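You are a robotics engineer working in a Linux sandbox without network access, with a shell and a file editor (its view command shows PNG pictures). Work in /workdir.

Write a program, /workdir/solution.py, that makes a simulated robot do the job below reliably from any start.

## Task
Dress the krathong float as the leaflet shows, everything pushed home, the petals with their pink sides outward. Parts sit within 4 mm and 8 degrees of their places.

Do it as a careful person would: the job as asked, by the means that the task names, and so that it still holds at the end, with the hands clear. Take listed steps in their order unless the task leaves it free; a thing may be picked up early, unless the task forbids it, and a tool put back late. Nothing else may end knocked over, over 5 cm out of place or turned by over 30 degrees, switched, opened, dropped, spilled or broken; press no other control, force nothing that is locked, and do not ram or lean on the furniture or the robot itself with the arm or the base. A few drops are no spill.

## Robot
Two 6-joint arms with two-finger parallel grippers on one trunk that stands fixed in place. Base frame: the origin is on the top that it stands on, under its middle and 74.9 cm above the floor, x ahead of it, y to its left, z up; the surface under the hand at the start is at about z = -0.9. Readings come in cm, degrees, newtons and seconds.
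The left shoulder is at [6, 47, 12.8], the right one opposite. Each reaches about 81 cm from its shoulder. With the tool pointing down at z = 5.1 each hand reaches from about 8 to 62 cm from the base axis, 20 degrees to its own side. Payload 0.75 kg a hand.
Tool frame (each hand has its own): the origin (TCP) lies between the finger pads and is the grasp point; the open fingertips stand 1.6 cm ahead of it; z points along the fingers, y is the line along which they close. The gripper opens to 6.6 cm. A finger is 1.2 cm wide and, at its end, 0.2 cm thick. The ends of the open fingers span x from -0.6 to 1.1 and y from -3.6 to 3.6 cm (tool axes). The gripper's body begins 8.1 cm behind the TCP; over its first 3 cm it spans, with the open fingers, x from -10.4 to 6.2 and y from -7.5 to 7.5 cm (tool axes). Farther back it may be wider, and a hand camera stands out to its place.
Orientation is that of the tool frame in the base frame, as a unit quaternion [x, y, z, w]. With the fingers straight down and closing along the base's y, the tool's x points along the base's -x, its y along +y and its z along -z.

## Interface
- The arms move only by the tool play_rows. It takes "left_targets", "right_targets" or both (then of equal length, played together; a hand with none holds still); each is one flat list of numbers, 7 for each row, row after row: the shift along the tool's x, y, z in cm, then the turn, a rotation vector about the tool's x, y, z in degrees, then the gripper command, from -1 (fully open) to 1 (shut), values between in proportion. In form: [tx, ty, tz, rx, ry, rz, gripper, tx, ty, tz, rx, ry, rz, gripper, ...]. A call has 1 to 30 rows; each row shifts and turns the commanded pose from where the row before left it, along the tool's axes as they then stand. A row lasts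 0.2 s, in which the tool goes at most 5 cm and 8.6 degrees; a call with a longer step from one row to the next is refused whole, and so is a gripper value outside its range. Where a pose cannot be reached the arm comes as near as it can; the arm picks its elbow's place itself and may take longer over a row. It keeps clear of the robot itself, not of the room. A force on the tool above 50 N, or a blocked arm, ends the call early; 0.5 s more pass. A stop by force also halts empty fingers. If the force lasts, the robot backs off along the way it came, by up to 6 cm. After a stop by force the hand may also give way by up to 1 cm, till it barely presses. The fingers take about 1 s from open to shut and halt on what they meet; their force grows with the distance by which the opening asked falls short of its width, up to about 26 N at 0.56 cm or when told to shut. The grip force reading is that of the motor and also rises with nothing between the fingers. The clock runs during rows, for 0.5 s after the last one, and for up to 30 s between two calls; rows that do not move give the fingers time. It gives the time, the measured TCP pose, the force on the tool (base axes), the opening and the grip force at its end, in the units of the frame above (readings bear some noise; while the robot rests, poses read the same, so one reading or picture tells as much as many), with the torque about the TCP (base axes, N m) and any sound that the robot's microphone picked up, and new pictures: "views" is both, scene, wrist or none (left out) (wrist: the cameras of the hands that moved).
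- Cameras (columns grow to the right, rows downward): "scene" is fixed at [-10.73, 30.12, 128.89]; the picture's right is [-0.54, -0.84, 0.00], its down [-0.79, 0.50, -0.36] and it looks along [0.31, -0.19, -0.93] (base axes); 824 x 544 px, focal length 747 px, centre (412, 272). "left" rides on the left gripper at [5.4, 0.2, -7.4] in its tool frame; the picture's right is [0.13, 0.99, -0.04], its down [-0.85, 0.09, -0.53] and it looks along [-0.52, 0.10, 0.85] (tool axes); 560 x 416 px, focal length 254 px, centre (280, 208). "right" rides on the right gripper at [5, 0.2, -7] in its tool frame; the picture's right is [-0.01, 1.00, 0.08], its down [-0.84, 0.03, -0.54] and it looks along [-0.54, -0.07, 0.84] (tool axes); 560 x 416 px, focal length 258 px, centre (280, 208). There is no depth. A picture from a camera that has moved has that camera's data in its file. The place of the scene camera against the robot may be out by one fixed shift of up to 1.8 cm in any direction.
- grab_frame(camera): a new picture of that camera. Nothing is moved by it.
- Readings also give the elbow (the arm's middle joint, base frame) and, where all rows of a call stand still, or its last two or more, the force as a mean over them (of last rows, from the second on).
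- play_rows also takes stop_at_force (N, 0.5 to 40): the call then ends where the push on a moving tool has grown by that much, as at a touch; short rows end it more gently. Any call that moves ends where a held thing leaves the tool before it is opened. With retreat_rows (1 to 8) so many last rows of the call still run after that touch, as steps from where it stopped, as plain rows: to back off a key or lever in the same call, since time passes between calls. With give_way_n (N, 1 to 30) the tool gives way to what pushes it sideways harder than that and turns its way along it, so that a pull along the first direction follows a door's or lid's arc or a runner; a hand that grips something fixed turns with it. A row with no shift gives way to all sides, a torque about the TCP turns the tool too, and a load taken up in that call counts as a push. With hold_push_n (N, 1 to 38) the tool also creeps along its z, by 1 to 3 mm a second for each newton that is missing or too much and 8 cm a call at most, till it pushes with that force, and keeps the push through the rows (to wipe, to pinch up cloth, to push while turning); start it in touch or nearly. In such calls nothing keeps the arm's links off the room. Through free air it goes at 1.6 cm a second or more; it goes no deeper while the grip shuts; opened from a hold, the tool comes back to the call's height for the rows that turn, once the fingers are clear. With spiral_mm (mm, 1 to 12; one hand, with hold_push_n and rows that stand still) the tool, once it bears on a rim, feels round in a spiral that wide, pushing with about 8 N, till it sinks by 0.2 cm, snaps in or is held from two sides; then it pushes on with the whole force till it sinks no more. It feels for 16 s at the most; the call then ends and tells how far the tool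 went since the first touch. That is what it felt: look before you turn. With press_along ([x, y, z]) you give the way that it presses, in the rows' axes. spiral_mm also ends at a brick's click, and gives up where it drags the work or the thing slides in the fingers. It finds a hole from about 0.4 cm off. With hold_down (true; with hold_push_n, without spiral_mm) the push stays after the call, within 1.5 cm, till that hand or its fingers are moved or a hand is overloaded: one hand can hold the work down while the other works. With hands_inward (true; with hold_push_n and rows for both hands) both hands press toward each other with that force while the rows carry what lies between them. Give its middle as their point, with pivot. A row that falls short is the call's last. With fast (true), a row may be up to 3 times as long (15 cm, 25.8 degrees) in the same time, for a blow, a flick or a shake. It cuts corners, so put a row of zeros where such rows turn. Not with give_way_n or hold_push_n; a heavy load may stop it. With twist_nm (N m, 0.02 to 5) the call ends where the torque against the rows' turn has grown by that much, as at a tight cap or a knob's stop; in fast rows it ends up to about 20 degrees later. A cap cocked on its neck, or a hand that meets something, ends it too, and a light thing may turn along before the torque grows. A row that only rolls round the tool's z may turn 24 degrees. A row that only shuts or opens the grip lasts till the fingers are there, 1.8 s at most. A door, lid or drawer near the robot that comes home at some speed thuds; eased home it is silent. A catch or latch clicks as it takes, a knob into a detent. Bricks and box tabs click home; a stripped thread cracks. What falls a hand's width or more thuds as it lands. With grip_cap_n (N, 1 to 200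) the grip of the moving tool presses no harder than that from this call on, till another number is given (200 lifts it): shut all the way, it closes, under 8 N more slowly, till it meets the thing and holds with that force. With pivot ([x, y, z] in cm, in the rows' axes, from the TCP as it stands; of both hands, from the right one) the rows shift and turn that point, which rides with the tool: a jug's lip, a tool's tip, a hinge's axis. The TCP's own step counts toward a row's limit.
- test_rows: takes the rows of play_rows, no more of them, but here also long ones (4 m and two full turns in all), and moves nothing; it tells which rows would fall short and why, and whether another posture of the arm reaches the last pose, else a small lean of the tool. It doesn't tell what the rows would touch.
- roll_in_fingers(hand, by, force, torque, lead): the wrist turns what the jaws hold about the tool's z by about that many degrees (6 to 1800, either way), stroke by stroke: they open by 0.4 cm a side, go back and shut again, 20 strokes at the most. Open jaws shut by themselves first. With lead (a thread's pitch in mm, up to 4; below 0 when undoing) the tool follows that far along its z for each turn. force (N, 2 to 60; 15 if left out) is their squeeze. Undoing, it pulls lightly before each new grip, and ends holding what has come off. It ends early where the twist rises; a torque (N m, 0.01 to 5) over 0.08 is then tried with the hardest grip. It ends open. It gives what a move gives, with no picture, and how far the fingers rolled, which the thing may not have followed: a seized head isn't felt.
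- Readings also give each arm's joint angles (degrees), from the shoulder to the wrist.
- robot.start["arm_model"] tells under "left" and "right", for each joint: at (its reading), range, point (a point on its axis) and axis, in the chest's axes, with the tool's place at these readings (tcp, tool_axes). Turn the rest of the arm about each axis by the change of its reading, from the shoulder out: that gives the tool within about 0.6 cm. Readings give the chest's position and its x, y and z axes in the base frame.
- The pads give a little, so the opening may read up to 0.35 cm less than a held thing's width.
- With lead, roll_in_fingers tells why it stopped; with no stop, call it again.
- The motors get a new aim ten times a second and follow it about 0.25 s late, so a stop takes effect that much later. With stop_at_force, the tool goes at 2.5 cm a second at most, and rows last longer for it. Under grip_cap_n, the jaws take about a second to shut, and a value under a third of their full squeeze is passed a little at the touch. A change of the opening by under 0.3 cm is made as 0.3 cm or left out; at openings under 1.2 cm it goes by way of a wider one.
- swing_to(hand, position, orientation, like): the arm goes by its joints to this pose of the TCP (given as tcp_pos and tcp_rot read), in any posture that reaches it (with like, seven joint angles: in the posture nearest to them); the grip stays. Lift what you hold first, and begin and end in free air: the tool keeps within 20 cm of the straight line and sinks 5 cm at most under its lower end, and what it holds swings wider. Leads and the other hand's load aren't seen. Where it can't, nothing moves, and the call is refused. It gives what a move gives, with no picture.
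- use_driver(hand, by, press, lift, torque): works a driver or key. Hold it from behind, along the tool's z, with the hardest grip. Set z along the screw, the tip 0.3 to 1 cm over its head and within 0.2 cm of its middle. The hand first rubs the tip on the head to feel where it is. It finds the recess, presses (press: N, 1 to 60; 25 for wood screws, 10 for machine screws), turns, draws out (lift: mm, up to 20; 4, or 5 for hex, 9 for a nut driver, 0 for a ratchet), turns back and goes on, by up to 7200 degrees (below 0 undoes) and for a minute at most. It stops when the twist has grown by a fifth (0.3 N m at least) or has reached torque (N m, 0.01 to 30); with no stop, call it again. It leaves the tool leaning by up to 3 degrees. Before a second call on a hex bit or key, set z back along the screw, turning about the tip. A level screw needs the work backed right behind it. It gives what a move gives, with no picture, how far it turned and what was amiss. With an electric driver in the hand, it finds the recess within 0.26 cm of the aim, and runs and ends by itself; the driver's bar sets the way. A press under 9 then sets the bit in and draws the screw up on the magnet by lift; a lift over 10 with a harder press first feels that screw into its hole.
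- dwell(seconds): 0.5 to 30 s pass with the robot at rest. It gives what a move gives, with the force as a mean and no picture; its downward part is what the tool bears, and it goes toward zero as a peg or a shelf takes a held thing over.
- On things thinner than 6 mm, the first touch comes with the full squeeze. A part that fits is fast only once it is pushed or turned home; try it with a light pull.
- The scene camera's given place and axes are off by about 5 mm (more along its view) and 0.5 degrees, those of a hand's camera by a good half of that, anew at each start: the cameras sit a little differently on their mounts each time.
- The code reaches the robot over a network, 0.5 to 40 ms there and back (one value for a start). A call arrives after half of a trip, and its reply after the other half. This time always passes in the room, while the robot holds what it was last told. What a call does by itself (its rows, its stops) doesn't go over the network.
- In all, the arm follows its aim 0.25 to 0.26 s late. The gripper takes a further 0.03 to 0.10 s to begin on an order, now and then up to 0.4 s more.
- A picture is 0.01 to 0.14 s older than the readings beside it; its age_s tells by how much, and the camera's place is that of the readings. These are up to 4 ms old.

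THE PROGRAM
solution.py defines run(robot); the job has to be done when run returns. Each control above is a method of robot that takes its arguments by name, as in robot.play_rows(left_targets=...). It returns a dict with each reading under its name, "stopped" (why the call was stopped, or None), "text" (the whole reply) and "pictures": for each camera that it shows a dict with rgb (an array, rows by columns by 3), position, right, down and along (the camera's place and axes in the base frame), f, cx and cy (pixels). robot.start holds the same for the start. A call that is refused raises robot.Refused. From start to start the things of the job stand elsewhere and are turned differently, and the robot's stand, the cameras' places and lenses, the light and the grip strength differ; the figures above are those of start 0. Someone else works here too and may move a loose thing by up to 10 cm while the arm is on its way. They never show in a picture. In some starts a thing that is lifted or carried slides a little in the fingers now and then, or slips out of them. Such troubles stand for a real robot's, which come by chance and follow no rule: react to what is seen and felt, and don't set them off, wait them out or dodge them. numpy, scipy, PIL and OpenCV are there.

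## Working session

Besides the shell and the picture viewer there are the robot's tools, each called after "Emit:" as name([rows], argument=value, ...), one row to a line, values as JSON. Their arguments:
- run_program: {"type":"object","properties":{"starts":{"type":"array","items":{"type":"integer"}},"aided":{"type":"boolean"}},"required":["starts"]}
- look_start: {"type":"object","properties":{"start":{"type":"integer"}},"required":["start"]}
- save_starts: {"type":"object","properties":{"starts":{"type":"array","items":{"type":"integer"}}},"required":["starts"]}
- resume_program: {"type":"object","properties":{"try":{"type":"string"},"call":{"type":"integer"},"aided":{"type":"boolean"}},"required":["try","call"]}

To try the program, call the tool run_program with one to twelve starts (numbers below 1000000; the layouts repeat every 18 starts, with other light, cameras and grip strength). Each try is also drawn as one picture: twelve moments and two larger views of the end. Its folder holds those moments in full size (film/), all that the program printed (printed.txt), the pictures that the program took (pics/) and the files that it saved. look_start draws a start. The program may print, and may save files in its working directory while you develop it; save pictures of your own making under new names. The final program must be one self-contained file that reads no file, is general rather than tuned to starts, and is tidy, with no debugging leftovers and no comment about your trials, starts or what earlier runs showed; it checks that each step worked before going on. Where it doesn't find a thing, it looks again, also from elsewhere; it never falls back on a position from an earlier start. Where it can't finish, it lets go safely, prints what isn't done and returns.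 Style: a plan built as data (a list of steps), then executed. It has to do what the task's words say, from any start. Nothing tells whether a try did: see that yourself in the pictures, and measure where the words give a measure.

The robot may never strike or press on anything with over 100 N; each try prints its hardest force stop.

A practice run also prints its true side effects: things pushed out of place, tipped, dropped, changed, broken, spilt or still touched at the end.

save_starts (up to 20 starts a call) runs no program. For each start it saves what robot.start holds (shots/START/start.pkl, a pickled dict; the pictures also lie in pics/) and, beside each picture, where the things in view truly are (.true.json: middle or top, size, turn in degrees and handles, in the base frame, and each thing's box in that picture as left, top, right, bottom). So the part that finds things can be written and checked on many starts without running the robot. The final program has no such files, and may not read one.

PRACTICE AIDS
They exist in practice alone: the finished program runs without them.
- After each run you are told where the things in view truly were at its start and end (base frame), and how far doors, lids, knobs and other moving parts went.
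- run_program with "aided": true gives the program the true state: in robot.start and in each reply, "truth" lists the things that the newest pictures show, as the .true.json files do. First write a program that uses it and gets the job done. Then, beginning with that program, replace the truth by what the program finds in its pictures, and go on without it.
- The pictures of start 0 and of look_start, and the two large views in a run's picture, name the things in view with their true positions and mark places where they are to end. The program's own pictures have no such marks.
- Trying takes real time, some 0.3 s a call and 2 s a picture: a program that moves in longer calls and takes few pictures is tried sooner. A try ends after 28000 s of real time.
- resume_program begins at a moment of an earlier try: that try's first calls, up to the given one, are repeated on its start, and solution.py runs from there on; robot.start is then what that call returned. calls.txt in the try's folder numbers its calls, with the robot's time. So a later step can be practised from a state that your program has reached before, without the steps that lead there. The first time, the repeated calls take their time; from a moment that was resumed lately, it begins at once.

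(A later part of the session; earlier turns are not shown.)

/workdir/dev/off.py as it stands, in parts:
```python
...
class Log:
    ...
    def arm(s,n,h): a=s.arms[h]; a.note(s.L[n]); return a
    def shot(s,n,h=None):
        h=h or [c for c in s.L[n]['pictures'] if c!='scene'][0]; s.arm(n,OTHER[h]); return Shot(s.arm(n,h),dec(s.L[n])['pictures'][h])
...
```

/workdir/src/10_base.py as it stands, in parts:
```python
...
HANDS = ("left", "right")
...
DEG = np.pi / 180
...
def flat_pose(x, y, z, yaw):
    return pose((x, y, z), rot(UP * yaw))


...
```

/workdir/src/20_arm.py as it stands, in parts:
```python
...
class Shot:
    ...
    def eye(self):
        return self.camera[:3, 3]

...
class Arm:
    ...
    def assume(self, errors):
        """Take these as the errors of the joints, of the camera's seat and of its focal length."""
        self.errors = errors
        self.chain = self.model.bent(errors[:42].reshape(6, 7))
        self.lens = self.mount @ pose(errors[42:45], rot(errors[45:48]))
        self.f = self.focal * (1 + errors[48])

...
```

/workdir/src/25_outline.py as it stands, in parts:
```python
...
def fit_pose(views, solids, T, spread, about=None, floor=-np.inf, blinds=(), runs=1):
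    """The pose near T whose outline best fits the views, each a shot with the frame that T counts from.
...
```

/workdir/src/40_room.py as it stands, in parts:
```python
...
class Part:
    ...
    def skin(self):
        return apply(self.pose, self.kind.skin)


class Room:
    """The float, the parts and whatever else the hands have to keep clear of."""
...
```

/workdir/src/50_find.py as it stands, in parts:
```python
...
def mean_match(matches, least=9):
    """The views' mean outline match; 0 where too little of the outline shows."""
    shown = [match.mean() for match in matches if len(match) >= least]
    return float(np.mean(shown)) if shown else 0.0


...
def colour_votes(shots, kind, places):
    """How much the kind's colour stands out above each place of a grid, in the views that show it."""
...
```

```bash
cd /workdir && cat dev/hook.py dev/off.py dev/view.py dev/ed.py build.py; cat dev/fake.py
```

```text
import pickle, traceback, time as _time
np.set_printoptions(suppress=True, precision=2, linewidth=250, legacy='1.25')
G = dict(rec=None, job=None, out=None, kept=[])
class Rec:
    def __init__(s, robot):
        s.r = robot; s.start = robot.start; s.Refused = robot.Refused; s.log = []; s.n = 0; s.keep('start', {}, robot.start)
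    def keep(s, name, kw, r):
        d = {k: v for k, v in r.items() if k != 'pictures'}; d['call'] = name; d['kw'] = kw; d['n'] = s.n
        d['pictures'] = {c: {k: (cv2.imencode('.png', np.asarray(v)[:, :, ::-1])[1] if k == 'rgb' else v) for k, v in p.items()} for c, p in r.get('pictures', {}).items()}
        for c, p in r.get('pictures', {}).items(): G[c] = s.n
        if d['pictures'] and G['job'] and G['job'].room:
            j = G['job']; d['state'] = dict(top=j.room.top, s=j.room.scale, errors={a.hand: a.errors for a in j.arms}, holds={a.hand: (a.kind and a.kind.name, a.hold) for a in j.arms}, parts=[(p.kind.name, p.pose, p.hole) for p in j.room.parts], step=G.get('step'))
        s.log.append(d); s.last = r
    def __getattr__(s, name):
        def f(**kw):
            r = getattr(s.r, name)(**kw); s.n += 1; s.keep(name, kw, r)
            if r.get('stopped'): trace('STOP', r['stopped'])
            for l in r['text'].split('\n'):
                if l and not l.startswith(('time:','left_','right_','chest ','right joints','left joints','taken','every row')): trace('NOTE', l[:200])
            return r
        return f
def trace(*a):
    if a[0] == 'STEP': G['step'] = a[1]
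    print(G['rec'].n, int(G['rec'].last['time']), *[round(float(x), 2) if isinstance(x, (float, np.floating)) else x for x in a], file=G['out'], flush=True)
def keep(tag, shots, solids, T, floor=-99):
    G['kept'].append((tag, [(G[s.arm.hand], s.arm.hand) for s in shots], solids[0].tint, T, floor))
def expose(job): G['job'] = job
def run(robot):
    G.update(rec=None, job=None, kept=[]); G['rec'] = robot = Rec(robot); G['out'] = open('trace.txt', 'w'); t0 = _time.time()
    try: main(robot)
    except Exception: trace('CRASH', traceback.format_exc()); print(traceback.format_exc()[-300:])
    finally:
        trace('END', _time.time() - t0, _time.process_time()); pickle.dump((robot.log, dict(errors={a.hand: a.errors for a in G['job'].arms}, kept=G['kept'])), open('log.pkl', 'wb'))
import sys,glob,time; sys.path.insert(0,'/workdir/dev')
from view import *
for _f in sorted(glob.glob('/workdir/src/*.py')): exec(compile(open(_f).read(),_f,'exec'))
np.set_printoptions(suppress=True, precision=2, linewidth=200)
def trace(*a): print(*[round(float(x),2) if isinstance(x,(float,np.floating)) else x for x in a])
def keep(*a,**k): pass
class Fake:
    def __init__(s,start): s.start=start
def dec(e):
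    e=dict(e); e['pictures']={c:dict(p,rgb=rgb(p)) for c,p in e['pictures'].items()}; return e
class Log:
    def __init__(s,run):
        s.L,s.ex=load(run); s.arms={h:Arm(Fake(dec(s.L[0])),h) for h in HANDS}
        for h in HANDS:
            e=s.ex['errors'][h]
            if len(e)==13: x=np.zeros(49); x[:42:7]=e[:6]; x[42:]=e[6:]; e=x
            s.arms[h].assume(e); s.arms[h].partner=s.arms[OTHER[h]]
    def arm(s,n,h): a=s.arms[h]; a.note(s.L[n]); return a
    def shot(s,n,h=None):
        h=h or [c for c in s.L[n]['pictures'] if c!='scene'][0]; s.arm(n,OTHER[h]); return Shot(s.arm(n,h),dec(s.L[n])['pictures'][h])
def draw(sh,solids,T,size=360,pad=14,floor=-99,txt='',blinds=()):
    px=sh.project(apply(T,np.vstack([s.corners for s in solids]))); px=np.clip(px,0,[559,415]); c=(px.max(0)+px.min(0))/2; r=int((px.max(0)-px.min(0)).max()/2+pad); c=c.round()
    im=cv2.getRectSubPix(sh.rgb,(2*r+1,2*r+1),tuple(map(float,c))); k=size/(2*r+1); im=cv2.resize(im,(size,size),interpolation=cv2.INTER_CUBIC)
    im=(255*(im/max(im.max(),1))**.75).astype(np.uint8)[:,:,::-1].copy()
    o=Outline(sh,solids,T,floor,blinds)
    if o.count:
        for p in (sh.project(apply(T,o.points))-c+r+.5)*k-.5: cv2.circle(im,tuple((p*16).astype(int).tolist()),16,(0,0,255) if solids[0].tint=='green' else (255,255,0),-1,cv2.LINE_AA,4)
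    im=im[::-1,::-1].copy(); cv2.putText(im,txt,(3,14),0,.45,(255,255,255),1); return im
import pickle,cv2,numpy as np,sys,glob
def load(run):
    x=pickle.load(open(sorted(glob.glob(f'/workdir/runs/{run}*/log.pkl'))[0],'rb'))
    return x if isinstance(x,tuple) else (x,{})
def rgb(p): return p['rgb'] if p['rgb'].ndim==3 else cv2.imdecode(p['rgb'],1)[:,:,::-1].copy()
def mont(ims,cols,fn='/workdir/v/a.jpg',scale=1):
    H=max(i.shape[0] for i in ims);W=max(i.shape[1] for i in ims)
    rows=(len(ims)+cols-1)//cols
    out=np.zeros((rows*H,cols*W,3),np.uint8)
    for k,i in enumerate(ims): out[k//cols*H:k//cols*H+i.shape[0],k%cols*W:k%cols*W+i.shape[1]]=i
    if scale!=1: out=cv2.resize(out,None,fx=scale,fy=scale,interpolation=cv2.INTER_AREA if scale<1 else cv2.INTER_CUBIC)
    cv2.imwrite(fn,out)
if __name__=='__main__':
    L,_=load(sys.argv[1]); a,b=int(sys.argv[2]),int(sys.argv[3]); ims=[]
    for e in L:
        if a<=e['n']<=b:
            for c,p in e['pictures'].items():
                im=rgb(p)[:,:,::-1]; im=(cv2.resize(im,(560,370)) if c=='scene' else im[::-1,::-1]).copy(); cv2.putText(im,f"{e['n']} {c}",(5,20),0,.7,(0,0,255),2); ims.append(im)
    mont(ims,int(sys.argv[5]) if len(sys.argv)>5 else 3,scale=float(sys.argv[4]) if len(sys.argv)>4 else 1)
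def sub(f,a,b):
    f='/workdir/src/'+f if '/' not in f else f
    s=open(f).read(); assert s.count(a)==1,(f,a,s.count(a)); open(f,'w').write(s.replace(a,b))
def span(f,a,b,new):
    f='/workdir/src/'+f if '/' not in f else f
    s=open(f).read(); i=s.index(a); j=s.index(b,i) if b else len(s); open(f,'w').write(s[:i]+new+s[j:])
import sys,glob,re
dev='dev' in sys.argv
parts=[open(f).read().strip('\n') for f in sorted(glob.glob('/workdir/src/*.py'))]
s='\n\n\n'.join(parts)+'\n'
if dev:
    s=s.replace('def run(robot):','def main(robot):')+open('/workdir/dev/hook.py').read()
    for f in sys.argv[2:]: s+=open(f).read()
else: s=''.join(l for l in s.splitlines(True) if not l.rstrip().endswith('#D'))
open('/workdir/solution.py','w').write(s); compile(s,'solution.py','exec'); print(len(s.splitlines()),'lines')
"""crude offline stand-in: python dev/fake.py LAYOUT [events]"""
import sys,os,json,glob,pickle,time
os.environ['OMP_NUM_THREADS']=os.environ['OPENBLAS_NUM_THREADS']='1'
exec(compile(open('/workdir/solution.py').read(),'/workdir/solution.py','exec'))
cv2.setNumThreads(1)
COL=dict(green=(30,75,22),orange=(170,70,15),yellow=(200,180,40),pink=(170,80,130),purple=(60,30,80),red=(120,30,35),tan=(170,140,60))
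TPL=[('marigold',26.1-19.3j),('marigold',26.8-26.7j),('marigold',27.4-34.2j),('marigold',33.4-22.2j),('marigold',34.1-30.1j),('candle',41.2-25.5j),('incense',48-17j),('incense',48.5-24.7j),('incense',49.5-32.7j)]
class FakeRobot:
    class Refused(Exception): pass
    def __init__(s,n,event=None):
        s.start=st=pickle.load(open(f'/workdir/shots/{n%18}/start.pkl','rb')); s.rng=rng=np.random.default_rng(n); s.t=0; s.event=event; s.hits=set()
        A={}
        for f in glob.glob(f'/workdir/shots/{n%18}/pics/*.true.json'):
            for x in json.load(open(f))['things']: A[(x['name'],tuple(x['centre']))]=x
        A=list(A.values()); fl=[t for t in A if 'float' in t['name']][0]
        s.room=room=Room(flat_pose(*fl['centre'][:2],fl['foot_top_z'][1],(fl['yaw']+90)*DEG),fl['size'][0]/20); z=room.rack_top-room.depth
        P=[t for t in A if 'petal' in t['name']]; pp=[complex(*t['centre'][:2]) for t in P]; yaw=(P[0]['yaw']+90)*DEG; yaw+=np.pi*(np.cos(yaw)>0)
        if len(pp)<8:
            u=np.array(pp)/np.exp(1j*yaw); g=np.array([x+1j*y for x in np.linspace(u.real.min(),u.real.max(),4) for y in (u.imag.min(),u.imag.max())]); pp=list(g*np.exp(1j*yaw))
        L=[Part(room.kinds['petal'],flat_pose(p.real,p.imag,z,yaw)@pose((-.45,0,0))) for p in pp]
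        seen=[(k,complex(*t['centre'][:2])) for t in A for k in('marigold','candle','incense') if k in t['name']]; T=np.array([p for _,p in TPL])
        cands=[(T-T[i])*np.exp(1j*a*DEG)+seen[0][1] for i in range(9) for a in range(-40,41)]
        T=min(cands,key=lambda c:sum(min(abs(p-x) for (kk,_),x in zip(TPL,c) if kk==k) for k,p in seen))
        R=[Part(room.kinds[k],flat_pose(p.real,p.imag,z,0)) for (k,_),p in zip(TPL,T)]
        room.parts=L+R; room.fixtures.update(left=rack_under(L,room),right=rack_under(R,room))
        s.leaf=pose(room.top[:3,3]*[1,1,0]+[rng.uniform(11,15),0,room.table],rot(UP*rng.uniform(-4,10)*DEG)@rot([0,30*DEG,0])); s.leafc=apply(s.leaf,[(0,20,30),(0,-20,30),(0,-20,0),(0,20,0)])
        room.fixtures['ahead']=Solid(np.vstack([s.leafc,s.leafc+[1,0,0]]))
        s.tex=np.full((600,800,3),220,np.uint8)
        for _ in range(300): cv2.putText(s.tex,chr(rng.integers(65,90)),(int(rng.integers(0,780)),int(rng.integers(20,600))),0,1.2,(40,40,40),3)
        s.arms={h:Arm(s,h) for h in HANDS}
        for a in s.arms.values(): a.assume(rng.normal(0,.7,49)*ERROR_SPREAD); a.cmd=a.model.forward(a.q); a.qc=a.q.copy(); a.part=None
    def draw(s,a):
        C=a.tool@a.lens; Ci=inv(C); K=2; im=np.full((416*K,560*K,3),(190,170,140),np.uint8)
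        def poly(P,col):
            l=apply(Ci,P)
            if l[:,2].max()<1: return
            if l[:,2].min()<1:
                A,B=l[l[:,2]>=1],l[l[:,2]<1]; l=np.vstack([A]+[p+(B-p)*((1-p[2])/(B[:,2:]-p[2])) for p in A])
            px=(l[:,:2]/l[:,2:]*a.f+[280,208])*K-.5; c=px.mean(0); px-=.5*unit(px-c+1e-9); cv2.fillConvexPoly(im,cv2.convexHull((px*16).round().astype(np.int32)),col,cv2.LINE_8,4)
        M=np.array([[a.f*K,0,280*K],[0,a.f*K,208*K],[0,0,1]])@(Ci@s.leaf)[:3]@np.array([[0,0,0],[-.05,0,20],[0,-.05,30],[0,0,1]])
        cv2.warpPerspective(s.tex,M,(560*K,416*K),im,borderMode=cv2.BORDER_TRANSPARENT)
        r=s.room
        for h in HANDS: poly(r.fixtures[h].corners,(170,120,70))
        poly(apply(r.top,r.float.corners),COL['green']); poly(apply(r.top,ring(9.8*r.scale,48)),(170,200,150))
        for i,k in enumerate(HOLE_KINDS): poly(apply(r.mouth(i),[(x,y,0) for x in(-.19,.19) for y in(-.56,.56)] if k=='petal' else ring(np.sqrt(HOLE_AREAS[i]/np.pi)*r.scale,16)),(15,25,12))
        items=[(so,p.pose,COL[so.tint]) for p in r.parts for so in p.kind.solids]+[(so,T,(15,15,15)) for b in s.arms.values() for so,T in finger_solids(b.tool,b.width)]
        for so,T,c in sorted(items,key=lambda i:-np.linalg.norm(apply(i[1],i[0].middle)-C[:3,3])): poly(apply(T,so.corners),c)
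        im=np.clip(cv2.resize(im,(560,416),interpolation=cv2.INTER_AREA)+s.rng.normal(0,2,(416,560,3)),0,255).astype(np.uint8)
        C=a.model.forward(a.q)@a.mount
        return dict(rgb=im,position=C[:3,3],right=C[:3,0],down=C[:3,1],along=C[:3,2],f=a.focal,cx=280.,cy=208.)
    def reply(s,pics=(),text=''):
        r=dict(stopped=None,text=text,time=s.t,pictures={h:s.draw(s.arms[h]) for h in pics})
        for h,a in s.arms.items():
            T=a.model.forward(a.q); r.update({h+'_tcp_pos':T[:3,3],h+'_tcp_rot':Rotation.from_matrix(T[:3,:3]).as_quat(),h+'_grip_width':a.width,h+'_contact_force':[0,0,0],h+'_joint angles':np.insert(a.q,2,0)/DEG})
        return r
    def hole(s,p,T):
        return next((i for i in p.kind.holes if np.linalg.norm((s.room.mouth(i)-T)[:2,3])<.14),None)
    def step(s,a):
        s.t+=.2; r=s.room; c=a.qc+np.array([0,1.2*a.load(a.qc),.45,0,0,0])*DEG; b=a.band(a.qc); before=a.tool; a.q=np.clip(a.q,c-b,c+b); p=a.part
        if p:
            T=a.tool@a.hold; z=r.top[2,3]
            if np.linalg.norm((T-r.top)[:2,3])<10 and T[2,3]<z:
                if p.hole is None and p.pose[2,3]>z-.01: p.hole=s.hole(p,T)
                lift=z-(0 if p.hole is None else r.depth)-T[2,3]
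                if lift>0: a.q=a.chain.inverse(raised(a.tool,lift),a.q)
            else: p.hole=None
            p.pose=a.tool@a.hold
        if gap(before,a.tool)[0]<.01: return
        for o in r.parts:
            if o is not p and gap(o.pose,a.tool)[0]<30:
                d=room_to_points(a.tool,a.width,o.skin).min()
                if p: d=min(d,distances([(so,p.pose) for so in p.kind.solids],o.skin).min())
                if d<0 and (id(o),int(s.t/5)) not in s.hits: s.hits.add((id(o),int(s.t/5))); trace('HIT',a.hand,o.kind.name,o.hole,d)
        if room_to_walls(a.tool,a.width,r.walls())<-.3: trace('HIT wall',a.hand,a.tool[:3,3])
    def play_rows(s,views='none',grip_cap_n=None,**k):
        (key,rows),=k.items(); h=key.split('_')[0]; a=s.arms[h]; text=''
        for row in np.reshape(rows,(-1,7)):
            if np.linalg.norm(row[:3])>5 or np.linalg.norm(row[3:6])>8.6: raise s.Refused(str(row))
            a.cmd=a.cmd@pose(row[:3],rot(row[3:6]*DEG)); q=a.model.inverse(a.cmd,a.qc)
            if q is None: text='out of reach'; break
            a.qc=q; s.step(a)
        w=(1-row[6])*3.3; s.t+=.5
        if w<a.width and not a.part:
            for p in s.room.parts:
                if distances([(so,p.pose) for so in p.kind.solids],apply(a.tool,PAD)[None])[0]<.4 and w<p.kind.thickness: a.part=p; a.hold=inv(a.tool)@p.pose; a.hold=pose(s.rng.normal(0,.05,3),rot([0,s.rng.normal(0,.02),0]))@a.hold
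        if a.part and w>a.part.kind.thickness:
            if a.part.hole is not None: a.part.pose=s.room.seat(a.part.hole)
            else: trace('LET GO',a.part.pose[:3,3])
            a.part=None
        a.width=a.part.kind.thickness*.9 if a.part else w
        if s.event: s.event(s,a)
        return s.reply([h] if views=='wrist' else [],text)
    def swing_to(s,hand,position,orientation,like):
        a=s.arms[hand]; a.qc=np.array(like)[JOINTS]*DEG; a.cmd=a.model.forward(a.qc); s.step(a); return s.reply()
if __name__=='__main__':
    ev=None
    if len(sys.argv)>2: exec(open('/workdir/dev/events.py').read()); ev=globals()[sys.argv[2]]
    for n in map(int,sys.argv[1].split(',')):
        d=f'/workdir/runs/F_start{n}_'; os.makedirs(d,exist_ok=True); os.chdir(d); r=FakeRobot(n,ev); run(r); T=open('trace.txt').read()
        print(n,'seated',len(r.room.seated()),'hits',T.count('HIT'),'miss',T.count('MISS'),'noview',T.count('no view'),'trouble',T.count('TROUBLE'),T.strip().split('\n')[-1],flush=True)
```

```bash
cd /workdir && ls runs | tail -30; ls runs/014_start3; grep -v "NOTE" runs/014_start3/trace.txt | grep -v creep | cut -c1-190 | head -80
```

```text
013_start0
013_start1
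013_start2
013_start3
013_start5
013_start6
014_start0
014_start1
014_start2
014_start3
014_start5
014_start6
F_start0_
F_start10_
F_start11_
F_start12_
F_start13_
F_start14_
F_start15_
F_start16_
F_start17_
F_start1_
F_start2_
F_start3_
F_start4_
F_start5_
F_start6_
F_start7_
F_start8_
F_start9_
calls.txt
film
film.png
log.pkl
pics
printed.txt
solution.py
trace.txt
0 0 STEP wake
2 1 STEP find_float
3 2 find left [ 0  2  3  4  5  6  7 10 11 12]
3 2 STEP learn_arms
7 12 sight left 11
9 16 sight left 15
11 20 sight left 16
13 27 sight left 11
15 30 sight left 11
19 43 sight right 16
21 48 sight right 16
23 52 sight right 17
25 57 sight right 16
27 63 sight right 15
29 68 sight right 17
31 72 sight right 16
33 77 sight right 16
36 91 sight left 12
38 96 sight left 16
40 100 sight left 7
40 100 cal [38.04 -3.3   2.96] 15.46 95.25 0.14 15 [1.2, 3.7]
40 100 STEP survey
50 135 leaflet 936 [-0.86 -0.08  0.51] -21.2 17.79 [ 48.99  22.27  -0.85  65.36  23.8   27.15  53.09 -21.53  -0.85  69.46 -20.    27.15]
50 135 stand marigold [41.83 28.7  -0.6 ] 0.0 0.78 0.27 [21, 20, 19, 20]
50 135 stand marigold [41.75 26.26 -0.44] 0.0 0.77 0.21 [21, 20, 19, 21]
50 135 stand marigold [36.41 25.4  -0.09] 0.0 0.77 0.17 [22, 21, 21, 23]
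50 135 stand marigold [38.32 28.63 -0.38] 0.0 0.77 0.19 [22, 21, 20, 21]
50 135 stand marigold [34.67 28.69 -0.63] -0.0 0.77 0.17 [22, 22, 22, 23]
50 135 stand marigold [34.27 32.15 -0.32] -0.0 0.77 0.29 [24, 23, 22, 22]
50 135 stand marigold [34.09 21.96 -0.33] 0.0 0.77 0.3 [21, 21, 22, 24]
50 135 stand marigold [41.35 32.16 -0.14] -0.0 0.76 0.29 [23, 21, 20, 22]
50 135 stand marigold [34.16 32.08 -0.17] -0.0 0.76 0.29 [24, 23, 22, 22]
50 135 stand marigold [34.92 25.11 -0.77] 0.0 0.76 0.19 [21, 21, 22, 23]
50 135 stand marigold [34.1  32.02 -0.12] 0.0 0.75 0.29 [24, 23, 22, 22]
50 135 stand marigold [41.85 28.7  -0.61] -0.0 0.75 0.27 [21, 20, 19, 20]
50 135 stand marigold [41.72 21.14 -0.42] -0.0 0.75 0.3 [19, 19, 19, 21]
50 135 stand marigold [41.14 26.22 -0.27] -0.0 0.74 0.2 [21, 20, 21, 23]
50 135 stand marigold [27.04 21.62 -0.16] 0.0 0.73 0.25 [21, 23, 25, 28]
50 135 stand marigold [29.52 25.43 -0.  ] 0.0 0.73 0.17 [22, 23, 24, 26]
50 135 stand marigold [42.44 25.52 -0.92] -0.0 0.73 0.23 [20, 19, 19, 20]
50 135 stand marigold [34.32 21.62 -0.16] -0.01 0.72 0.32 [21, 21, 22, 24]
50 135 stand marigold [26.87 32.09 -0.22] 0.0 0.71 0.23 [25, 26, 25, 24]
50 135 stand marigold [38.37 28.82 -0.46] 0.0 0.71 0.17 [22, 21, 20, 21]
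50 135 stand petal [42.75 32.21 -0.41] -176.75 0.72 0.65 [41, 38, 38, 39]
50 135 stand petal [35.46 32.12 -0.34] -177.79 0.71 0.58 [52, 47, 50, 50]
50 135 stand petal [42.84 21.66 -0.49] -176.71 0.69 0.64 [37, 37, 38, 41]
50 135 stand petal [35.63 21.59 -0.53] -178.13 0.69 0.61 [42, 36, 41, 43]
50 135 stand petal [28.36 21.54 -0.42] -177.93 0.64 0.58 [42, 39, 43, 47]
50 135 stand petal [28.18 32.07 -0.37] -178.98 0.63 0.58 [50, 44, 48, 47]
50 135 stand petal [34.05 22.96 -0.48] -86.92 0.57 0.35 [35, 33, 29, 44]
50 135 stand petal [21.08 21.44 -0.38] -178.76 0.57 0.56 [17, 48, 47, 47]
50 135 stand petal [29.43  5.17 -0.25] -31.91 0.55 0.26 [31, 0, 29, 54]
50 135 stand petal [28.39 21.53 -0.39] -177.03 0.55 0.57 [42, 39, 44, 48]
50 135 stand petal [20.94 32.01 -0.36] 179.25 0.54 0.55 [41, 58, 54, 52]
50 135 stand petal [42.96 21.67 -0.42] -175.02 0.54 0.58 [38, 34, 39, 41]
50 135 stand petal [28.44  5.08 -0.52] 162.37 0.52 0.22 [32, 0, 39, 46]
50 135 stand petal [42.63 32.23 -0.48] 177.12 0.51 0.6 [39, 40, 40, 37]
50 135 stand petal [37.   31.77 -0.24] -33.44 0.51 0.27 [45, 44, 42, 38]
50 135 stand petal [41.49 33.18 -0.51] -82.54 0.51 0.31 [35, 30, 37, 39]
50 135 stand petal [29.42  5.21 -0.25] -31.29 0.51 0.25 [31, 0, 29, 54]
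50 135 stand petal [35.59 32.24 -0.45] -178.88 0.5 0.63 [48, 38, 39, 40]
50 135 stand petal [42.76 32.21 -0.43] -176.85 0.49 0.65 [41, 38, 38, 39]
50 135 stand petal [21.03 21.49 -0.33] -179.39 0.49 0.55 [19, 53, 53, 56]
50 135 stand petal [28.17 32.07 -0.44] 178.96 0.48 0.59 [48, 39, 44, 43]
50 135 stand petal [52.09  5.4  -0.51] -36.07 0.48 0.34 [21, 22, 12, 8]
50 135 stand petal [28.57  4.09 -0.35] -4.56 0.48 0.22 [29, 0, 34, 46]
50 135 stand petal [36.85 23.38 -0.22] 101.4 0.48 0.29 [49, 47, 46, 41]
50 135 stand petal [33.8  23.05 -0.42] -81.7 0.48 0.36 [34, 34, 33, 49]
50 135 stand petal [42.66 32.23 -0.65] 17.44 0.48 0.4 [31, 33, 33, 31]
50 135 stand petal [42.68 31.76 -0.53] 123.33 0.48 0.31 [42, 38, 38, 37]
50 135 stand petal [52.4   5.36 -0.36] -44.05 0.47 0.43 [22, 23, 13, 10]
50 135 stand petal [50.88 33.82 -0.61] 101.43 0.47 0.1 [20, 20, 32, 25]
50 135 stand candle [51.35  6.62 -0.1 ] 0.0 0.48 0.36 [24, 23, 24, 4]
50 135 stand candle [42.89 20.36 -0.29] 0.0 0.42 0.27 [26, 27, 27, 31]
50 135 stand candle [41.12 32.37 -0.52] 0.0 0.41 0.27 [28, 28, 26, 27]
50 135 stand candle [36.51 23.56 -0.6 ] -0.0 0.41 0.2 [28, 28, 28, 30]
50 135 stand candle [51.06  4.65 -0.45] 0.0 0.41 0.27 [23, 22, 12, 12]
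50 135 stand candle [35.31 20.43 -0.36] 0.0 0.4 0.25 [28, 27, 29, 31]
61 187 stand marigold [ 34.15 -27.1   -0.25] 0.0 0.68 0.49 [23, 23, 22, 23]
61 187 stand marigold [ 27.21 -24.17  -0.21] -0.0 0.68 0.5 [22, 24, 25, 27]
```

```bash
cd /workdir && for s in 3 5 6 0; do echo == $s; grep -E "stand|TROUBLE" runs/014_start$s/trace.txt | awk '{ if ($3=="TROUBLE") print; else { s=$0; gsub(/\[ */,"[",s); split(s,a,"] "); split(a[2],b," "); if (b[3]>0.33 && $4!="petal") print s } }' | head -24 | cut -c1-110; done
```

```text
== 3
50 135 stand candle [51.35  6.62 -0.1 ] 0.0 0.48 0.36 [24, 23, 24, 4]
61 187 stand marigold [34.15 -27.1   -0.25] 0.0 0.68 0.49 [23, 23, 22, 23]
61 187 stand marigold [27.21 -24.17  -0.21] -0.0 0.68 0.5 [22, 24, 25, 27]
61 187 stand marigold [28.28 -38.42  -0.28] 0.0 0.68 0.48 [28, 26, 24, 22]
61 187 stand marigold [34.7  -34.67  -0.28] 0.0 0.68 0.52 [26, 24, 22, 22]
61 187 stand marigold [27.89 -31.37  -0.31] 0.0 0.67 0.49 [25, 25, 25, 24]
61 187 stand marigold [53.34  1.54 -0.29] -0.0 0.41 0.5 [9, 8, 0, 9]
61 187 stand candle [41.67 -30.03  -0.28] 0.0 0.6 0.46 [28, 28, 28, 28]
61 187 stand candle [53.66 -1.98 -0.25] -0.0 0.48 0.36 [18, 18, 0, 22]
61 187 stand incense [48.98 -29.48  -0.18] 0.01 0.49 0.57 [24, 53, 52, 54]
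61 187 stand incense [49.42 -37.16  -0.26] -0.01 0.44 0.58 [58, 8, 51, 51]
86 303 stand marigold [34.12 -27.1   -0.25] 0.0 0.71 0.51 [23, 23, 22, 23, 22, 21, 20, 21]
86 303 stand marigold [27.2  -24.18  -0.26] 0.0 0.7 0.52 [22, 23, 25, 27, 21, 21, 22, 24]
86 303 stand marigold [34.6  -34.68  -0.23] 0.0 0.7 0.55 [26, 24, 22, 22, 25, 22, 21, 21]
86 303 stand marigold [28.28 -38.42  -0.32] -0.0 0.7 0.5 [28, 26, 24, 22, 27, 25, 23, 22]
86 303 stand marigold [27.87 -31.37  -0.47] 0.0 0.7 0.49 [25, 25, 25, 24, 24, 23, 23, 23]
86 303 stand candle [41.63 -30.06  -0.29] 0.0 0.62 0.46 [28, 28, 28, 28, 28, 25, 26, 28]
86 303 stand incense [48.92 -29.48  -0.13] 0.01 0.51 0.59 [24, 53, 52, 54, 46, 1, 48, 51]
86 303 stand incense [49.41 -37.11  -0.22] -0.01 0.47 0.58 [58, 8, 51, 52, 58, 17, 48, 48]
107 400 stand marigold [34.22 -26.92  -0.44] -0.0 0.71 0.48 [23, 22, 22, 23, 22, 21, 20, 21, 25, 25, 25, 25]
107 400 stand marigold [27.19 -24.16  -0.25] 0.0 0.7 0.5 [22, 23, 25, 27, 21, 21, 22, 24, 25, 27, 28, 27]
107 400 stand marigold [34.7  -34.67  -0.28] -0.0 0.7 0.52 [26, 24, 22, 22, 25, 22, 21, 21, 28, 26, 23, 22]
107 400 stand marigold [28.27 -38.42  -0.3 ] 0.0 0.7 0.47 [28, 26, 24, 22, 27, 25, 23, 22, 16, 28, 24, 21]
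107 400 stand marigold [27.8  -31.35  -0.17] 0.0 0.7 0.47 [25, 25, 25, 25, 24, 23, 23, 24, 28, 28, 26, 24]
== 5
63 185 stand marigold [20.93 -21.78   0.2 ] 0.0 0.72 0.51 [23, 26, 30, 34]
63 185 stand marigold [27.52 -25.6    0.11] 0.0 0.72 0.55 [25, 26, 28, 30]
63 185 stand marigold [20.49 -29.07   0.06] -0.0 0.71 0.46 [26, 29, 31, 31]
63 185 stand marigold [27.05 -33.41   0.12] 0.0 0.71 0.5 [29, 29, 28, 27]
63 185 stand marigold [19.96 -36.34   0.25] -0.0 0.71 0.45 [30, 23, 31, 28]
63 185 stand candle [34.57 -29.88   0.25] 0.0 0.7 0.46 [36, 31, 34, 37]
74 222 stand candle [51.09  3.05  0.56] 0.0 0.42 0.34 [21, 22, 0, 27, 12, 19, 19, 0]
86 287 stand marigold [20.94 -21.79   0.18] 0.0 0.75 0.54 [23, 26, 30, 34, 24, 18, 26, 30]
86 287 stand marigold [27.53 -25.62   0.12] 0.0 0.74 0.56 [25, 26, 28, 30, 24, 24, 25, 27]
86 287 stand marigold [20.49 -29.09   0.1 ] -0.0 0.74 0.49 [26, 29, 31, 31, 25, 26, 28, 30]
86 287 stand marigold [27.   -33.39   0.18] -0.0 0.73 0.5 [29, 29, 28, 27, 27, 26, 26, 26]
86 287 stand marigold [19.96 -36.34   0.25] 0.0 0.73 0.45 [30, 23, 31, 28, 28, 29, 29, 29]
86 287 stand candle [34.54 -29.91   0.25] -0.0 0.72 0.45 [36, 32, 33, 36, 34, 30, 31, 32]
105 379 stand marigold [20.92 -21.82   0.22] 0.0 0.75 0.5 [23, 26, 30, 34, 24, 18, 26, 30, 26, 0, 9, 32]
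105 379 stand marigold [27.55 -25.63   0.15] -0.0 0.74 0.53 [25, 26, 28, 30, 24, 24, 25, 27, 28, 31, 32, 30]
105 379 stand marigold [27.   -33.39   0.2 ] 0.0 0.73 0.49 [29, 29, 28, 27, 27, 26, 26, 26, 27, 28, 29, 26]
105 379 stand marigold [20.5  -29.12   0.17] 0.0 0.73 0.47 [27, 29, 32, 31, 25, 26, 28, 30, 16, 0, 24, 28]
105 379 stand marigold [19.97 -36.34   0.25] 0.0 0.73 0.45 [30, 23, 31, 28, 28, 29, 29, 29, 0, 0, 30, 24]
105 379 stand candle [34.57 -29.91   0.33] 0.0 0.72 0.45 [36, 33, 34, 35, 35, 30, 31, 34, 35, 33, 35, 36]
105 379 TROUBLE not all parts are to be seen
169 572 stand marigold [20.89 -21.87   0.19] -0.0 0.72 0.52 [24, 27, 31, 34]
169 572 stand marigold [27.52 -25.64   0.1 ] -0.0 0.72 0.54 [25, 27, 28, 30]
169 572 stand marigold [19.98 -36.37   0.24] 0.0 0.7 0.47 [30, 25, 32, 28]
169 572 stand marigold [20.42 -29.03   0.06] 0.0 0.7 0.46 [27, 30, 32, 31]
== 6
62 187 stand marigold [36.85 -36.71   0.37] -0.0 0.69 0.55 [29, 25, 24, 24]
62 187 stand marigold [30.83 -41.36   0.37] 0.0 0.69 0.51 [32, 28, 25, 24]
62 187 stand marigold [35.45 -29.08   0.32] 0.0 0.67 0.52 [26, 25, 25, 26]
62 187 stand marigold [28.17 -26.91   0.28] -0.0 0.67 0.49 [27, 27, 28, 29]
62 187 stand marigold [29.5  -34.11   0.36] -0.0 0.67 0.53 [30, 28, 27, 26]
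62 187 stand marigold [53.46  1.83  0.58] 0.0 0.49 0.39 [17, 17, 0, 14]
62 187 stand marigold [54.88 -11.36  -0.04] -0.0 0.42 0.39 [15, 17, 18, 4]
62 187 stand candle [43.51 -31.6    0.38] -0.0 0.56 0.46 [31, 30, 31, 32]
85 296 stand marigold [30.82 -41.39   0.39] 0.0 0.71 0.51 [32, 28, 25, 24, 31, 27, 24, 23]
85 296 stand marigold [28.16 -26.93   0.3 ] -0.0 0.69 0.51 [27, 27, 28, 29, 25, 25, 25, 27]
85 296 stand marigold [35.48 -29.06   0.3 ] 0.0 0.69 0.53 [26, 25, 25, 26, 25, 24, 22, 24]
85 296 stand marigold [36.9  -36.69   0.34] -0.0 0.69 0.53 [29, 25, 23, 24, 27, 24, 22, 23]
85 296 stand marigold [29.52 -34.21   0.24] 0.0 0.68 0.51 [30, 28, 27, 26, 28, 26, 25, 25]
85 296 stand marigold [54.55 -11.    -0.17] 0.0 0.44 0.37 [17, 17, 18, 7, 0, 17, 16, 0]
85 296 stand candle [43.6  -31.59   0.35] 0.0 0.57 0.47 [29, 30, 31, 32, 32, 1, 29, 31]
104 386 stand marigold [30.87 -41.39   0.35] -0.0 0.71 0.52 [32, 28, 25, 24, 31, 27, 24, 23, 0, 29, 24, 1]
104 386 stand marigold [36.99 -36.75   0.29] 0.0 0.71 0.53 [29, 25, 23, 24, 27, 24, 22, 23, 31, 27, 24, 26]
104 386 stand marigold [35.55 -29.06   0.32] -0.0 0.7 0.54 [26, 25, 25, 26, 25, 24, 22, 24, 29, 28, 27, 31]
104 386 stand marigold [28.18 -26.93   0.31] -0.0 0.7 0.5 [27, 27, 28, 29, 25, 25, 25, 27, 30, 31, 30, 33]
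104 386 stand marigold [29.53 -34.2    0.24] 0.0 0.7 0.51 [30, 28, 27, 26, 28, 26, 25, 25, 33, 30, 27, 28]
104 386 stand marigold [54.48  1.83  0.21] -0.0 0.49 0.5 [8, 8, 0, 7, 0, 6, 9, 0, 9, 1, 10, 0]
104 386 stand marigold [54.89 -10.84  -0.36] 0.0 0.42 0.37 [12, 17, 18, 6, 0, 16, 15, 0, 17, 19, 6, 29]
104 386 stand candle [43.51 -31.63   0.7 ] 0.0 0.58 0.48 [29, 31, 32, 32, 33, 1, 30, 31, 34, 33, 33, 42]
104 386 stand candle [54.38 -1.36  0.62] 0.0 0.48 0.34 [23, 22, 0, 28, 0, 23, 21, 0, 24, 27, 7, 0]
== 0
50 133 stand marigold [41.3  26.32  0.01] 0.0 0.75 0.34 [22, 21, 21, 22]
61 181 stand marigold [25.7  -19.12  -0.25] 0.0 0.67 0.53 [22, 25, 28, 31]
61 181 stand marigold [32.76 -21.93  -0.23] -0.0 0.65 0.55 [23, 24, 25, 28]
61 181 stand marigold [33.64 -29.76  -0.32] 0.0 0.64 0.49 [25, 25, 24, 25]
61 181 stand marigold [26.5  -26.53  -0.28] 0.0 0.64 0.47 [25, 27, 28, 28]
61 181 stand marigold [26.88 -33.87  -0.1 ] -0.0 0.63 0.44 [28, 28, 27, 25]
61 181 stand marigold [51.26 -9.58 -0.3 ] -0.0 0.48 0.38 [18, 18, 18, 21]
61 181 stand candle [40.79 -24.97  -0.25] 0.0 0.61 0.49 [29, 27, 31, 31]
61 181 stand candle [51.55  2.11 -0.16] 0.0 0.51 0.39 [22, 22, 0, 23]
61 181 stand incense [48.81 -32.12  -0.21] -0.0 0.52 0.55 [39, 13, 55, 58]
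61 181 stand incense [47.98 -24.28  -0.32] -0.0 0.48 0.55 [19, 55, 55, 61]
73 222 stand candle [51.36 12.04 -0.36] -0.0 0.43 0.39 [21, 20, 23, 7, 0, 20, 20, 0]
84 285 stand marigold [25.68 -18.98  -0.45] 0.0 0.7 0.54 [22, 25, 28, 31, 20, 22, 24, 28]
84 285 stand marigold [32.73 -21.97  -0.27] -0.0 0.68 0.55 [23, 24, 25, 28, 21, 21, 22, 25]
84 285 stand marigold [26.31 -26.52  -0.27] -0.0 0.67 0.48 [25, 27, 28, 28, 23, 24, 25, 27]
84 285 stand marigold [33.7  -29.8   -0.46] -0.0 0.67 0.48 [25, 25, 24, 25, 24, 23, 22, 23]
84 285 stand marigold [26.9  -33.86  -0.23] -0.0 0.66 0.46 [28, 28, 27, 25, 26, 26, 25, 25]
84 285 stand marigold [50.97 -9.63 -0.29] 0.0 0.49 0.35 [18, 18, 18, 23, 0, 16, 17, 0]
84 285 stand marigold [51.29 -9.57 -0.39] 0.0 0.48 0.36 [17, 17, 18, 21, 0, 15, 15, 0]
84 285 stand incense [48.81 -32.12  -0.22] -0.0 0.55 0.56 [39, 13, 55, 59, 53, 0, 51, 54]
84 285 stand incense [47.99 -24.29  -0.31] -0.01 0.49 0.52 [19, 55, 56, 61, 16, 52, 51, 55]
93 312 stand candle [51.7  6.9 -0.2] -0.0 0.42 0.34 [21, 21, 22, 20, 0, 20, 19, 0, 21, 22, 7, 31]
102 369 stand marigold [25.73 -19.01  -0.45] 0.0 0.69 0.49 [22, 25, 28, 31, 20, 22, 24, 28, 25, 29, 23, 24]
102 369 stand marigold [26.34 -26.52  -0.29] -0.0 0.68 0.45 [25, 27, 28, 28, 23, 24, 25, 27, 29, 30, 29, 30]
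```

```bash
cd /workdir && python dev/view.py 014_start3 41 62 0.8 4
```

```text
(no output)
```

View /workdir/v/a.jpg

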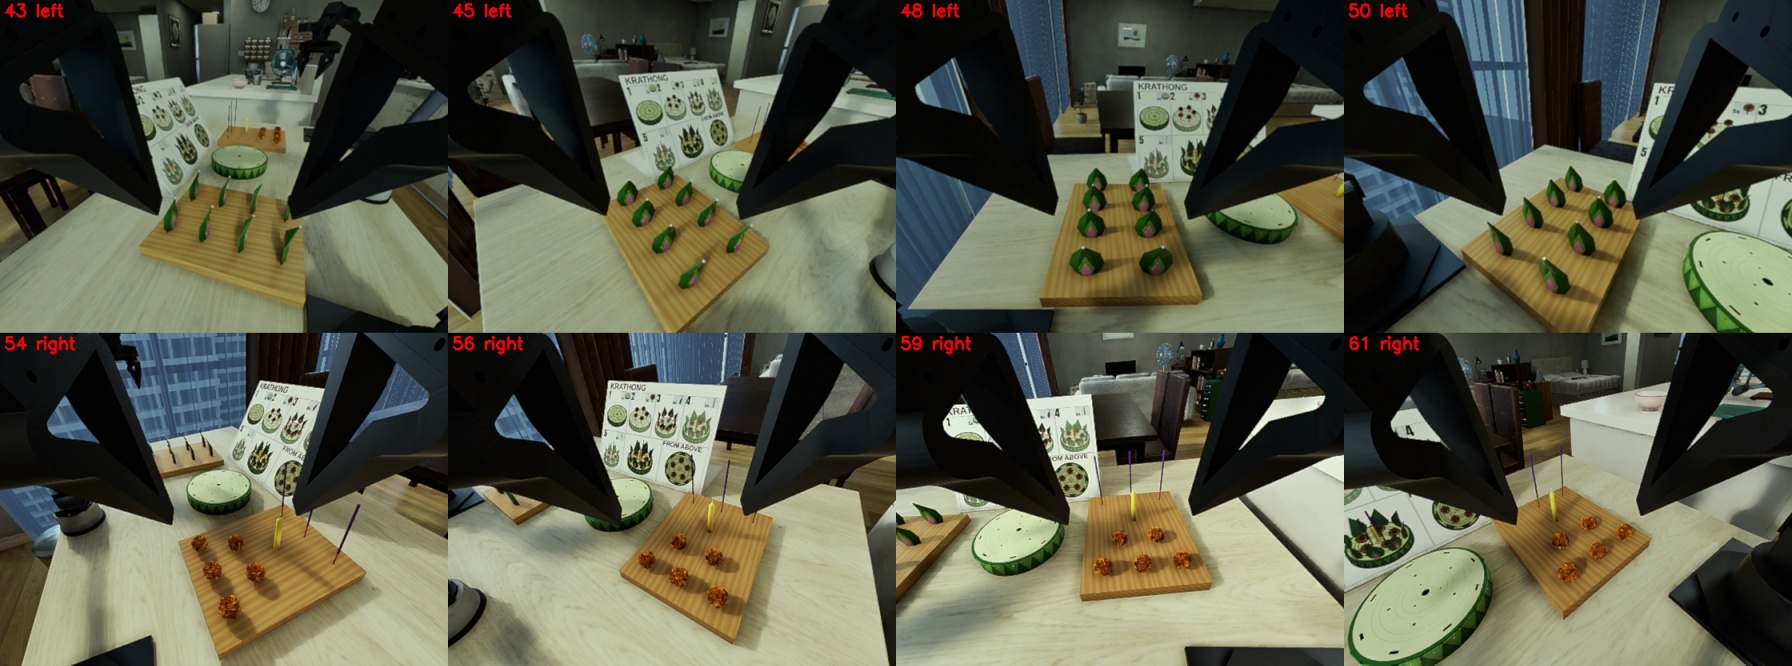

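```bash
cd /workdir && cat > dev/d1.py <<'E'
exec(open('/workdir/dev/off.py').read())
import json
for run in sys.argv[1:]:
    lg=Log(run); L=lg.L
    ns=[e['n'] for e in L if e.get('state',{}).get('step')=='survey']
    print(run,[(n,list(L[n]['pictures'])[0][0]) for n in ns[:24]])
    ns=ns[:8]; st=L[ns[0]]['state']
    for h in HANDS: lg.arms[h].assume(st['errors'][h])
    room=Room(st['top'],st['s'])
    shots=[lg.shot(n) for n in ns]
    print([ (s.q/DEG).round() for s in shots])
    R=[s for s in shots if s.arm.hand=='right']
    kind=room.kinds['incense']; centre=(33,-27)
    steps=np.arange(-30,30,.25)
    places = np.stack(np.meshgrid(centre[0] + steps, centre[1] + steps, room.rack_top - room.depth), -1)[:, :, 0]
    votes = cv2.GaussianBlur(colour_votes(R, kind, places), (0, 0), 0.3 + 0.6 * np.ptp(kind.skin[:, 1]))
    for _ in range(7):
        vote, place = votes.max(), places[np.unravel_index(votes.argmax(), votes.shape)]
        votes[np.linalg.norm(places - place, axis=-1) < 2.5] = 0
        T,m=fit_pose([(s,np.eye(4)) for s in R],kind.solids,flat_pose(*place,0),np.array([.5,.5,.1,.005,.005,1e-4]),floor=room.rack_top-.1)
        print(place[:2],round(vote,2),T[:2,3],round(mean_match(m),2),[len(x) for x in m])
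E
python dev/d1.py 014_start0 014_start1 014_start2 014_start3 014_start5 014_start6
```

```text
014_start0 [(43, 'l'), (46, 'l'), (48, 'l'), (50, 'l'), (54, 'r'), (57, 'r'), (59, 'r'), (61, 'r'), (65, 'l'), (67, 'l'), (71, 'l'), (73, 'l'), (77, 'r'), (79, 'r'), (82, 'r'), (84, 'r'), (87, 'l'), (89, 'l'), (91, 'l'), (93, 'l'), (96, 'r'), (98, 'r'), (100, 'r'), (102, 'r')]
[array([-15., -37., 108.,  20., 105., -86.]), array([ 58., -45., 110.,  -8.,  98.,  14.]), array([ 94., -25., 102., -26., 101.,  82.]), array([ 82.,   3.,  77., -24., 107., 105.]), array([-15., -36., 110.,  16., 103., -77.]), array([ 54., -44., 110., -11.,  97.,  21.]), array([ 91., -23., 102., -29.,  99.,  89.]), array([ 80.,   7.,  74., -28., 107., 113.])]
[ 48.75 -32.  ] 0.52 [ 48.81 -32.12] 0.55 [39, 13, 55, 58]
[ 48.25 -24.25] 0.48 [ 47.95 -24.31] 0.56 [20, 54, 55, 59]
[49.5   1.75] 0.36 [49.02  1.51] 0.25 [45, 46, 0, 32]
[ 51.25 -33.  ] 0.34 [ 48.82 -32.13] 0.55 [39, 13, 55, 58]
[ 47.   -16.75] 0.34 [ 47.29 -16.43] 0.53 [54, 52, 55, 34]
[47.    1.75] 0.3 [47.59  2.22] 0.24 [44, 46, 0, 23]
[44.75  0.25] 0.29 [44.96 -0.64] 0.23 [46, 47, 0, 55]
014_start1 [(45, 'l'), (48, 'l'), (50, 'l'), (52, 'l'), (56, 'r'), (58, 'r'), (61, 'r'), (63, 'r'), (67, 'l'), (69, 'l'), (72, 'l'), (74, 'l'), (78, 'r'), (80, 'r'), (130, 'l'), (133, 'l'), (135, 'l'), (137, 'l'), (141, 'r'), (143, 'r'), (146, 'r'), (148, 'r'), (152, 'l'), (154, 'l')]
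[array([-16., -35., 107.,  26., 107., -86.]), array([ 45., -47., 109.,   1., 101.,   3.]), array([ 93., -31., 105., -19., 105.,  81.]), array([ 82.,  -5.,  85., -18., 109., 106.]), array([-24., -26., 111.,  20.,  98., -92.]), array([ 22., -52., 120.,   2.,  96., -13.]), array([ 97., -33., 116., -25., 101.,  92.]), array([ 85.,  -0.,  90., -22., 103., 118.])]
[56.   -9.25] 0.41 [56.26 -9.2 ] 0.3 [48, 45, 10, 11]
[ 46. -25.] 0.37 [ 46.33 -25.  ] 0.51 [62, 57, 58, 63]
[ 46.5 -32. ] 0.36 [ 46.46 -32.35] 0.55 [67, 60, 57, 59]
[58.  -7.5] 0.35 [56.26 -9.22] 0.29 [48, 45, 14, 11]
[ 55.5 -28.5] 0.34 [ 55.46 -28.6 ] 0.33 [0, 51, 50, 52]
[ 46.25 -17.25] 0.33 [ 46.48 -17.32] 0.53 [57, 54, 56, 2]
[50.25  1.5 ] 0.32 [49.93  2.89] 0.24 [44, 44, 0, 24]
014_start2 [(45, 'l'), (48, 'l'), (51, 'l'), (53, 'l'), (57, 'r'), (59, 'r'), (62, 'r'), (64, 'r'), (122, 'l'), (125, 'l'), (128, 'l'), (130, 'l'), (134, 'r'), (136, 'r'), (139, 'r'), (141, 'r'), (377, 'l'), (380, 'l'), (383, 'l'), (385, 'l'), (389, 'r'), (391, 'r'), (394, 'r'), (396, 'r')]
[array([-29., -33., 115.,  21., 103., -98.]), array([ 45., -58., 121.,  -4., 100.,   7.]), array([105., -32., 115., -23., 103.,  99.]), array([ 89.,  -1.,  90., -20., 104., 119.]), array([-28., -30., 112.,  24., 100., -94.]), array([ 27., -55., 119.,   5.,  98.,  -8.]), array([103., -33., 114., -20., 101.,  99.]), array([ 88.,  -0.,  88., -18., 103., 120.])]
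[ 43.5 -35. ] 0.68 [ 43.76 -34.67] 0.75 [60, 54, 52, 55]
[ 43.5  -26.75] 0.63 [ 43.32 -27.05] 0.71 [58, 55, 54, 58]
[ 42.5 -19.5] 0.48 [ 42.71 -19.6 ] 0.67 [54, 51, 53, 55]
[50.75  1.  ] 0.44 [50.9  1.2] 0.32 [41, 41, 0, 24]
[48.25 -1.  ] 0.44 [47.72 -1.97] 0.28 [42, 43, 0, 22]
[46.   -4.75] 0.38 [44.46 -5.68] 0.22 [43, 45, 0, 22]
[ 55.25 -31.75] 0.37 [ 54.87 -31.87] 0.37 [0, 47, 44, 47]
014_start3 [(43, 'l'), (45, 'l'), (48, 'l'), (50, 'l'), (54, 'r'), (56, 'r'), (59, 'r'), (61, 'r'), (65, 'l'), (67, 'l'), (72, 'l'), (74, 'l'), (78, 'r'), (80, 'r'), (84, 'r'), (86, 'r'), (90, 'l'), (93, 'l'), (95, 'l'), (97, 'l'), (101, 'r'), (103, 'r'), (105, 'r'), (107, 'r')]
[array([-31., -30., 113.,  24.,  99., -99.]), array([ 26., -57., 122.,   5.,  97., -10.]), array([100., -32., 116., -19.,  99.,  96.]), array([ 85.,   0.,  89., -17., 102., 116.]), array([-17., -29., 107.,  24.,  99., -86.]), array([ 27., -47., 113.,   6.,  94., -11.]), array([ 91., -35., 111., -20.,  99.,  82.]), array([ 84.,  -6.,  90., -19., 103., 111.])]
[ 49.25 -29.5 ] 0.49 [ 48.98 -29.49] 0.57 [24, 53, 52, 54]
[ 49.25 -37.5 ] 0.44 [ 49.42 -37.16] 0.58 [58, 8, 51, 51]
[49.75 -1.75] 0.34 [48.09 -2.06] 0.22 [44, 44, 0, 55]
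[55.75  2.  ] 0.34 [56.17  2.34] 0.27 [41, 40, 0, 49]
[ 47.75 -21.75] 0.33 [ 48.17 -21.88] 0.53 [54, 51, 51, 0]
[54.25 -0.25] 0.32 [54.17 -0.43] 0.26 [42, 40, 0, 49]
[47.25 -2.75] 0.31 [47.47 -2.47] 0.23 [44, 44, 0, 54]
014_start5 [(45, 'l'), (47, 'l'), (50, 'l'), (52, 'l'), (56, 'r'), (58, 'r'), (61, 'r'), (63, 'r'), (67, 'l'), (69, 'l'), (72, 'l'), (74, 'l'), (78, 'r'), (80, 'r'), (84, 'r'), (86, 'r'), (89, 'l'), (91, 'l'), (93, 'l'), (95, 'l'), (99, 'r'), (101, 'r'), (103, 'r'), (105, 'r')]
[array([-17., -29., 103.,  25., 105., -82.]), array([ 27., -46., 110.,   6., 100.,  -8.]), array([ 89., -33., 107., -20., 106.,  82.]), array([ 82.,  -7.,  88., -19., 109., 111.]), array([-23., -25., 107.,  19.,  97., -91.]), array([ 11., -52., 117.,   6.,  97., -23.]), array([104., -37., 115., -25., 102.,  97.]), array([ 89.,  -4.,  91., -22., 102., 119.])]
[ 41.  -38.5] 0.36 [ 41.35 -38.16] 0.53 [71, 63, 61, 61]
[ 41.75 -22.5 ] 0.34 [ 42.32 -22.59] 0.47 [65, 60, 61, 39]
[ 42.   -30.75] 0.3 [ 41.89 -30.39] 0.48 [69, 63, 62, 67]
[47.75 -5.  ] 0.29 [47.47 -5.09] 0.25 [51, 51, 0, 52]
[ 54.75 -49.25] 0.28 [ 55.9  -49.97] 0.16 [0, 19, 50, 49]
[ 59.25 -39.  ] 0.28 [ 58.61 -39.27] 0.22 [48, 0, 48, 50]
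[ 57.25 -51.  ] 0.27 [ 56.37 -50.37] 0.16 [0, 18, 49, 47]
014_start6 [(44, 'l'), (47, 'l'), (49, 'l'), (51, 'l'), (55, 'r'), (58, 'r'), (60, 'r'), (62, 'r'), (66, 'l'), (68, 'l'), (71, 'l'), (73, 'l'), (77, 'r'), (80, 'r'), (83, 'r'), (85, 'r'), (88, 'l'), (91, 'l'), (93, 'l'), (95, 'l'), (98, 'r'), (100, 'r'), (102, 'r'), (104, 'r')]
[array([-25., -34., 110.,  21., 104., -96.]), array([ 53., -52., 115.,  -5.,  99.,  10.]), array([102., -28., 108., -24., 102.,  91.]), array([ 87.,   1.,  83., -22., 105., 112.]), array([-21., -36., 110.,  22., 106., -92.]), array([ 55., -48., 110.,  -5., 100.,  10.]), array([ 95., -27., 104., -23., 102.,  83.]), array([ 84.,   1.,  80., -22., 107., 105.])]
[50.75 -1.5 ] 0.33 [52.   -1.14] 0.29 [47, 47, 0, 43]
[ 62.75 -27.75] 0.32 [ 64.21 -27.48] 0.24 [8, 50, 49, 50]
[ 51.  -30.5] 0.31 [ 50.83 -30.31] 0.5 [26, 59, 58, 61]
[ 52.5  -38.25] 0.31 [ 52.23 -37.96] 0.52 [65, 0, 55, 56]
[56.25  2.  ] 0.3 [56.9   2.82] 0.27 [45, 45, 0, 5]
[ 60.25 -35.  ] 0.29 [ 59.9  -34.86] 0.38 [45, 0, 50, 50]
[53.75 -0.75] 0.29 [52.03 -1.1 ] 0.29 [47, 47, 0, 43]
```

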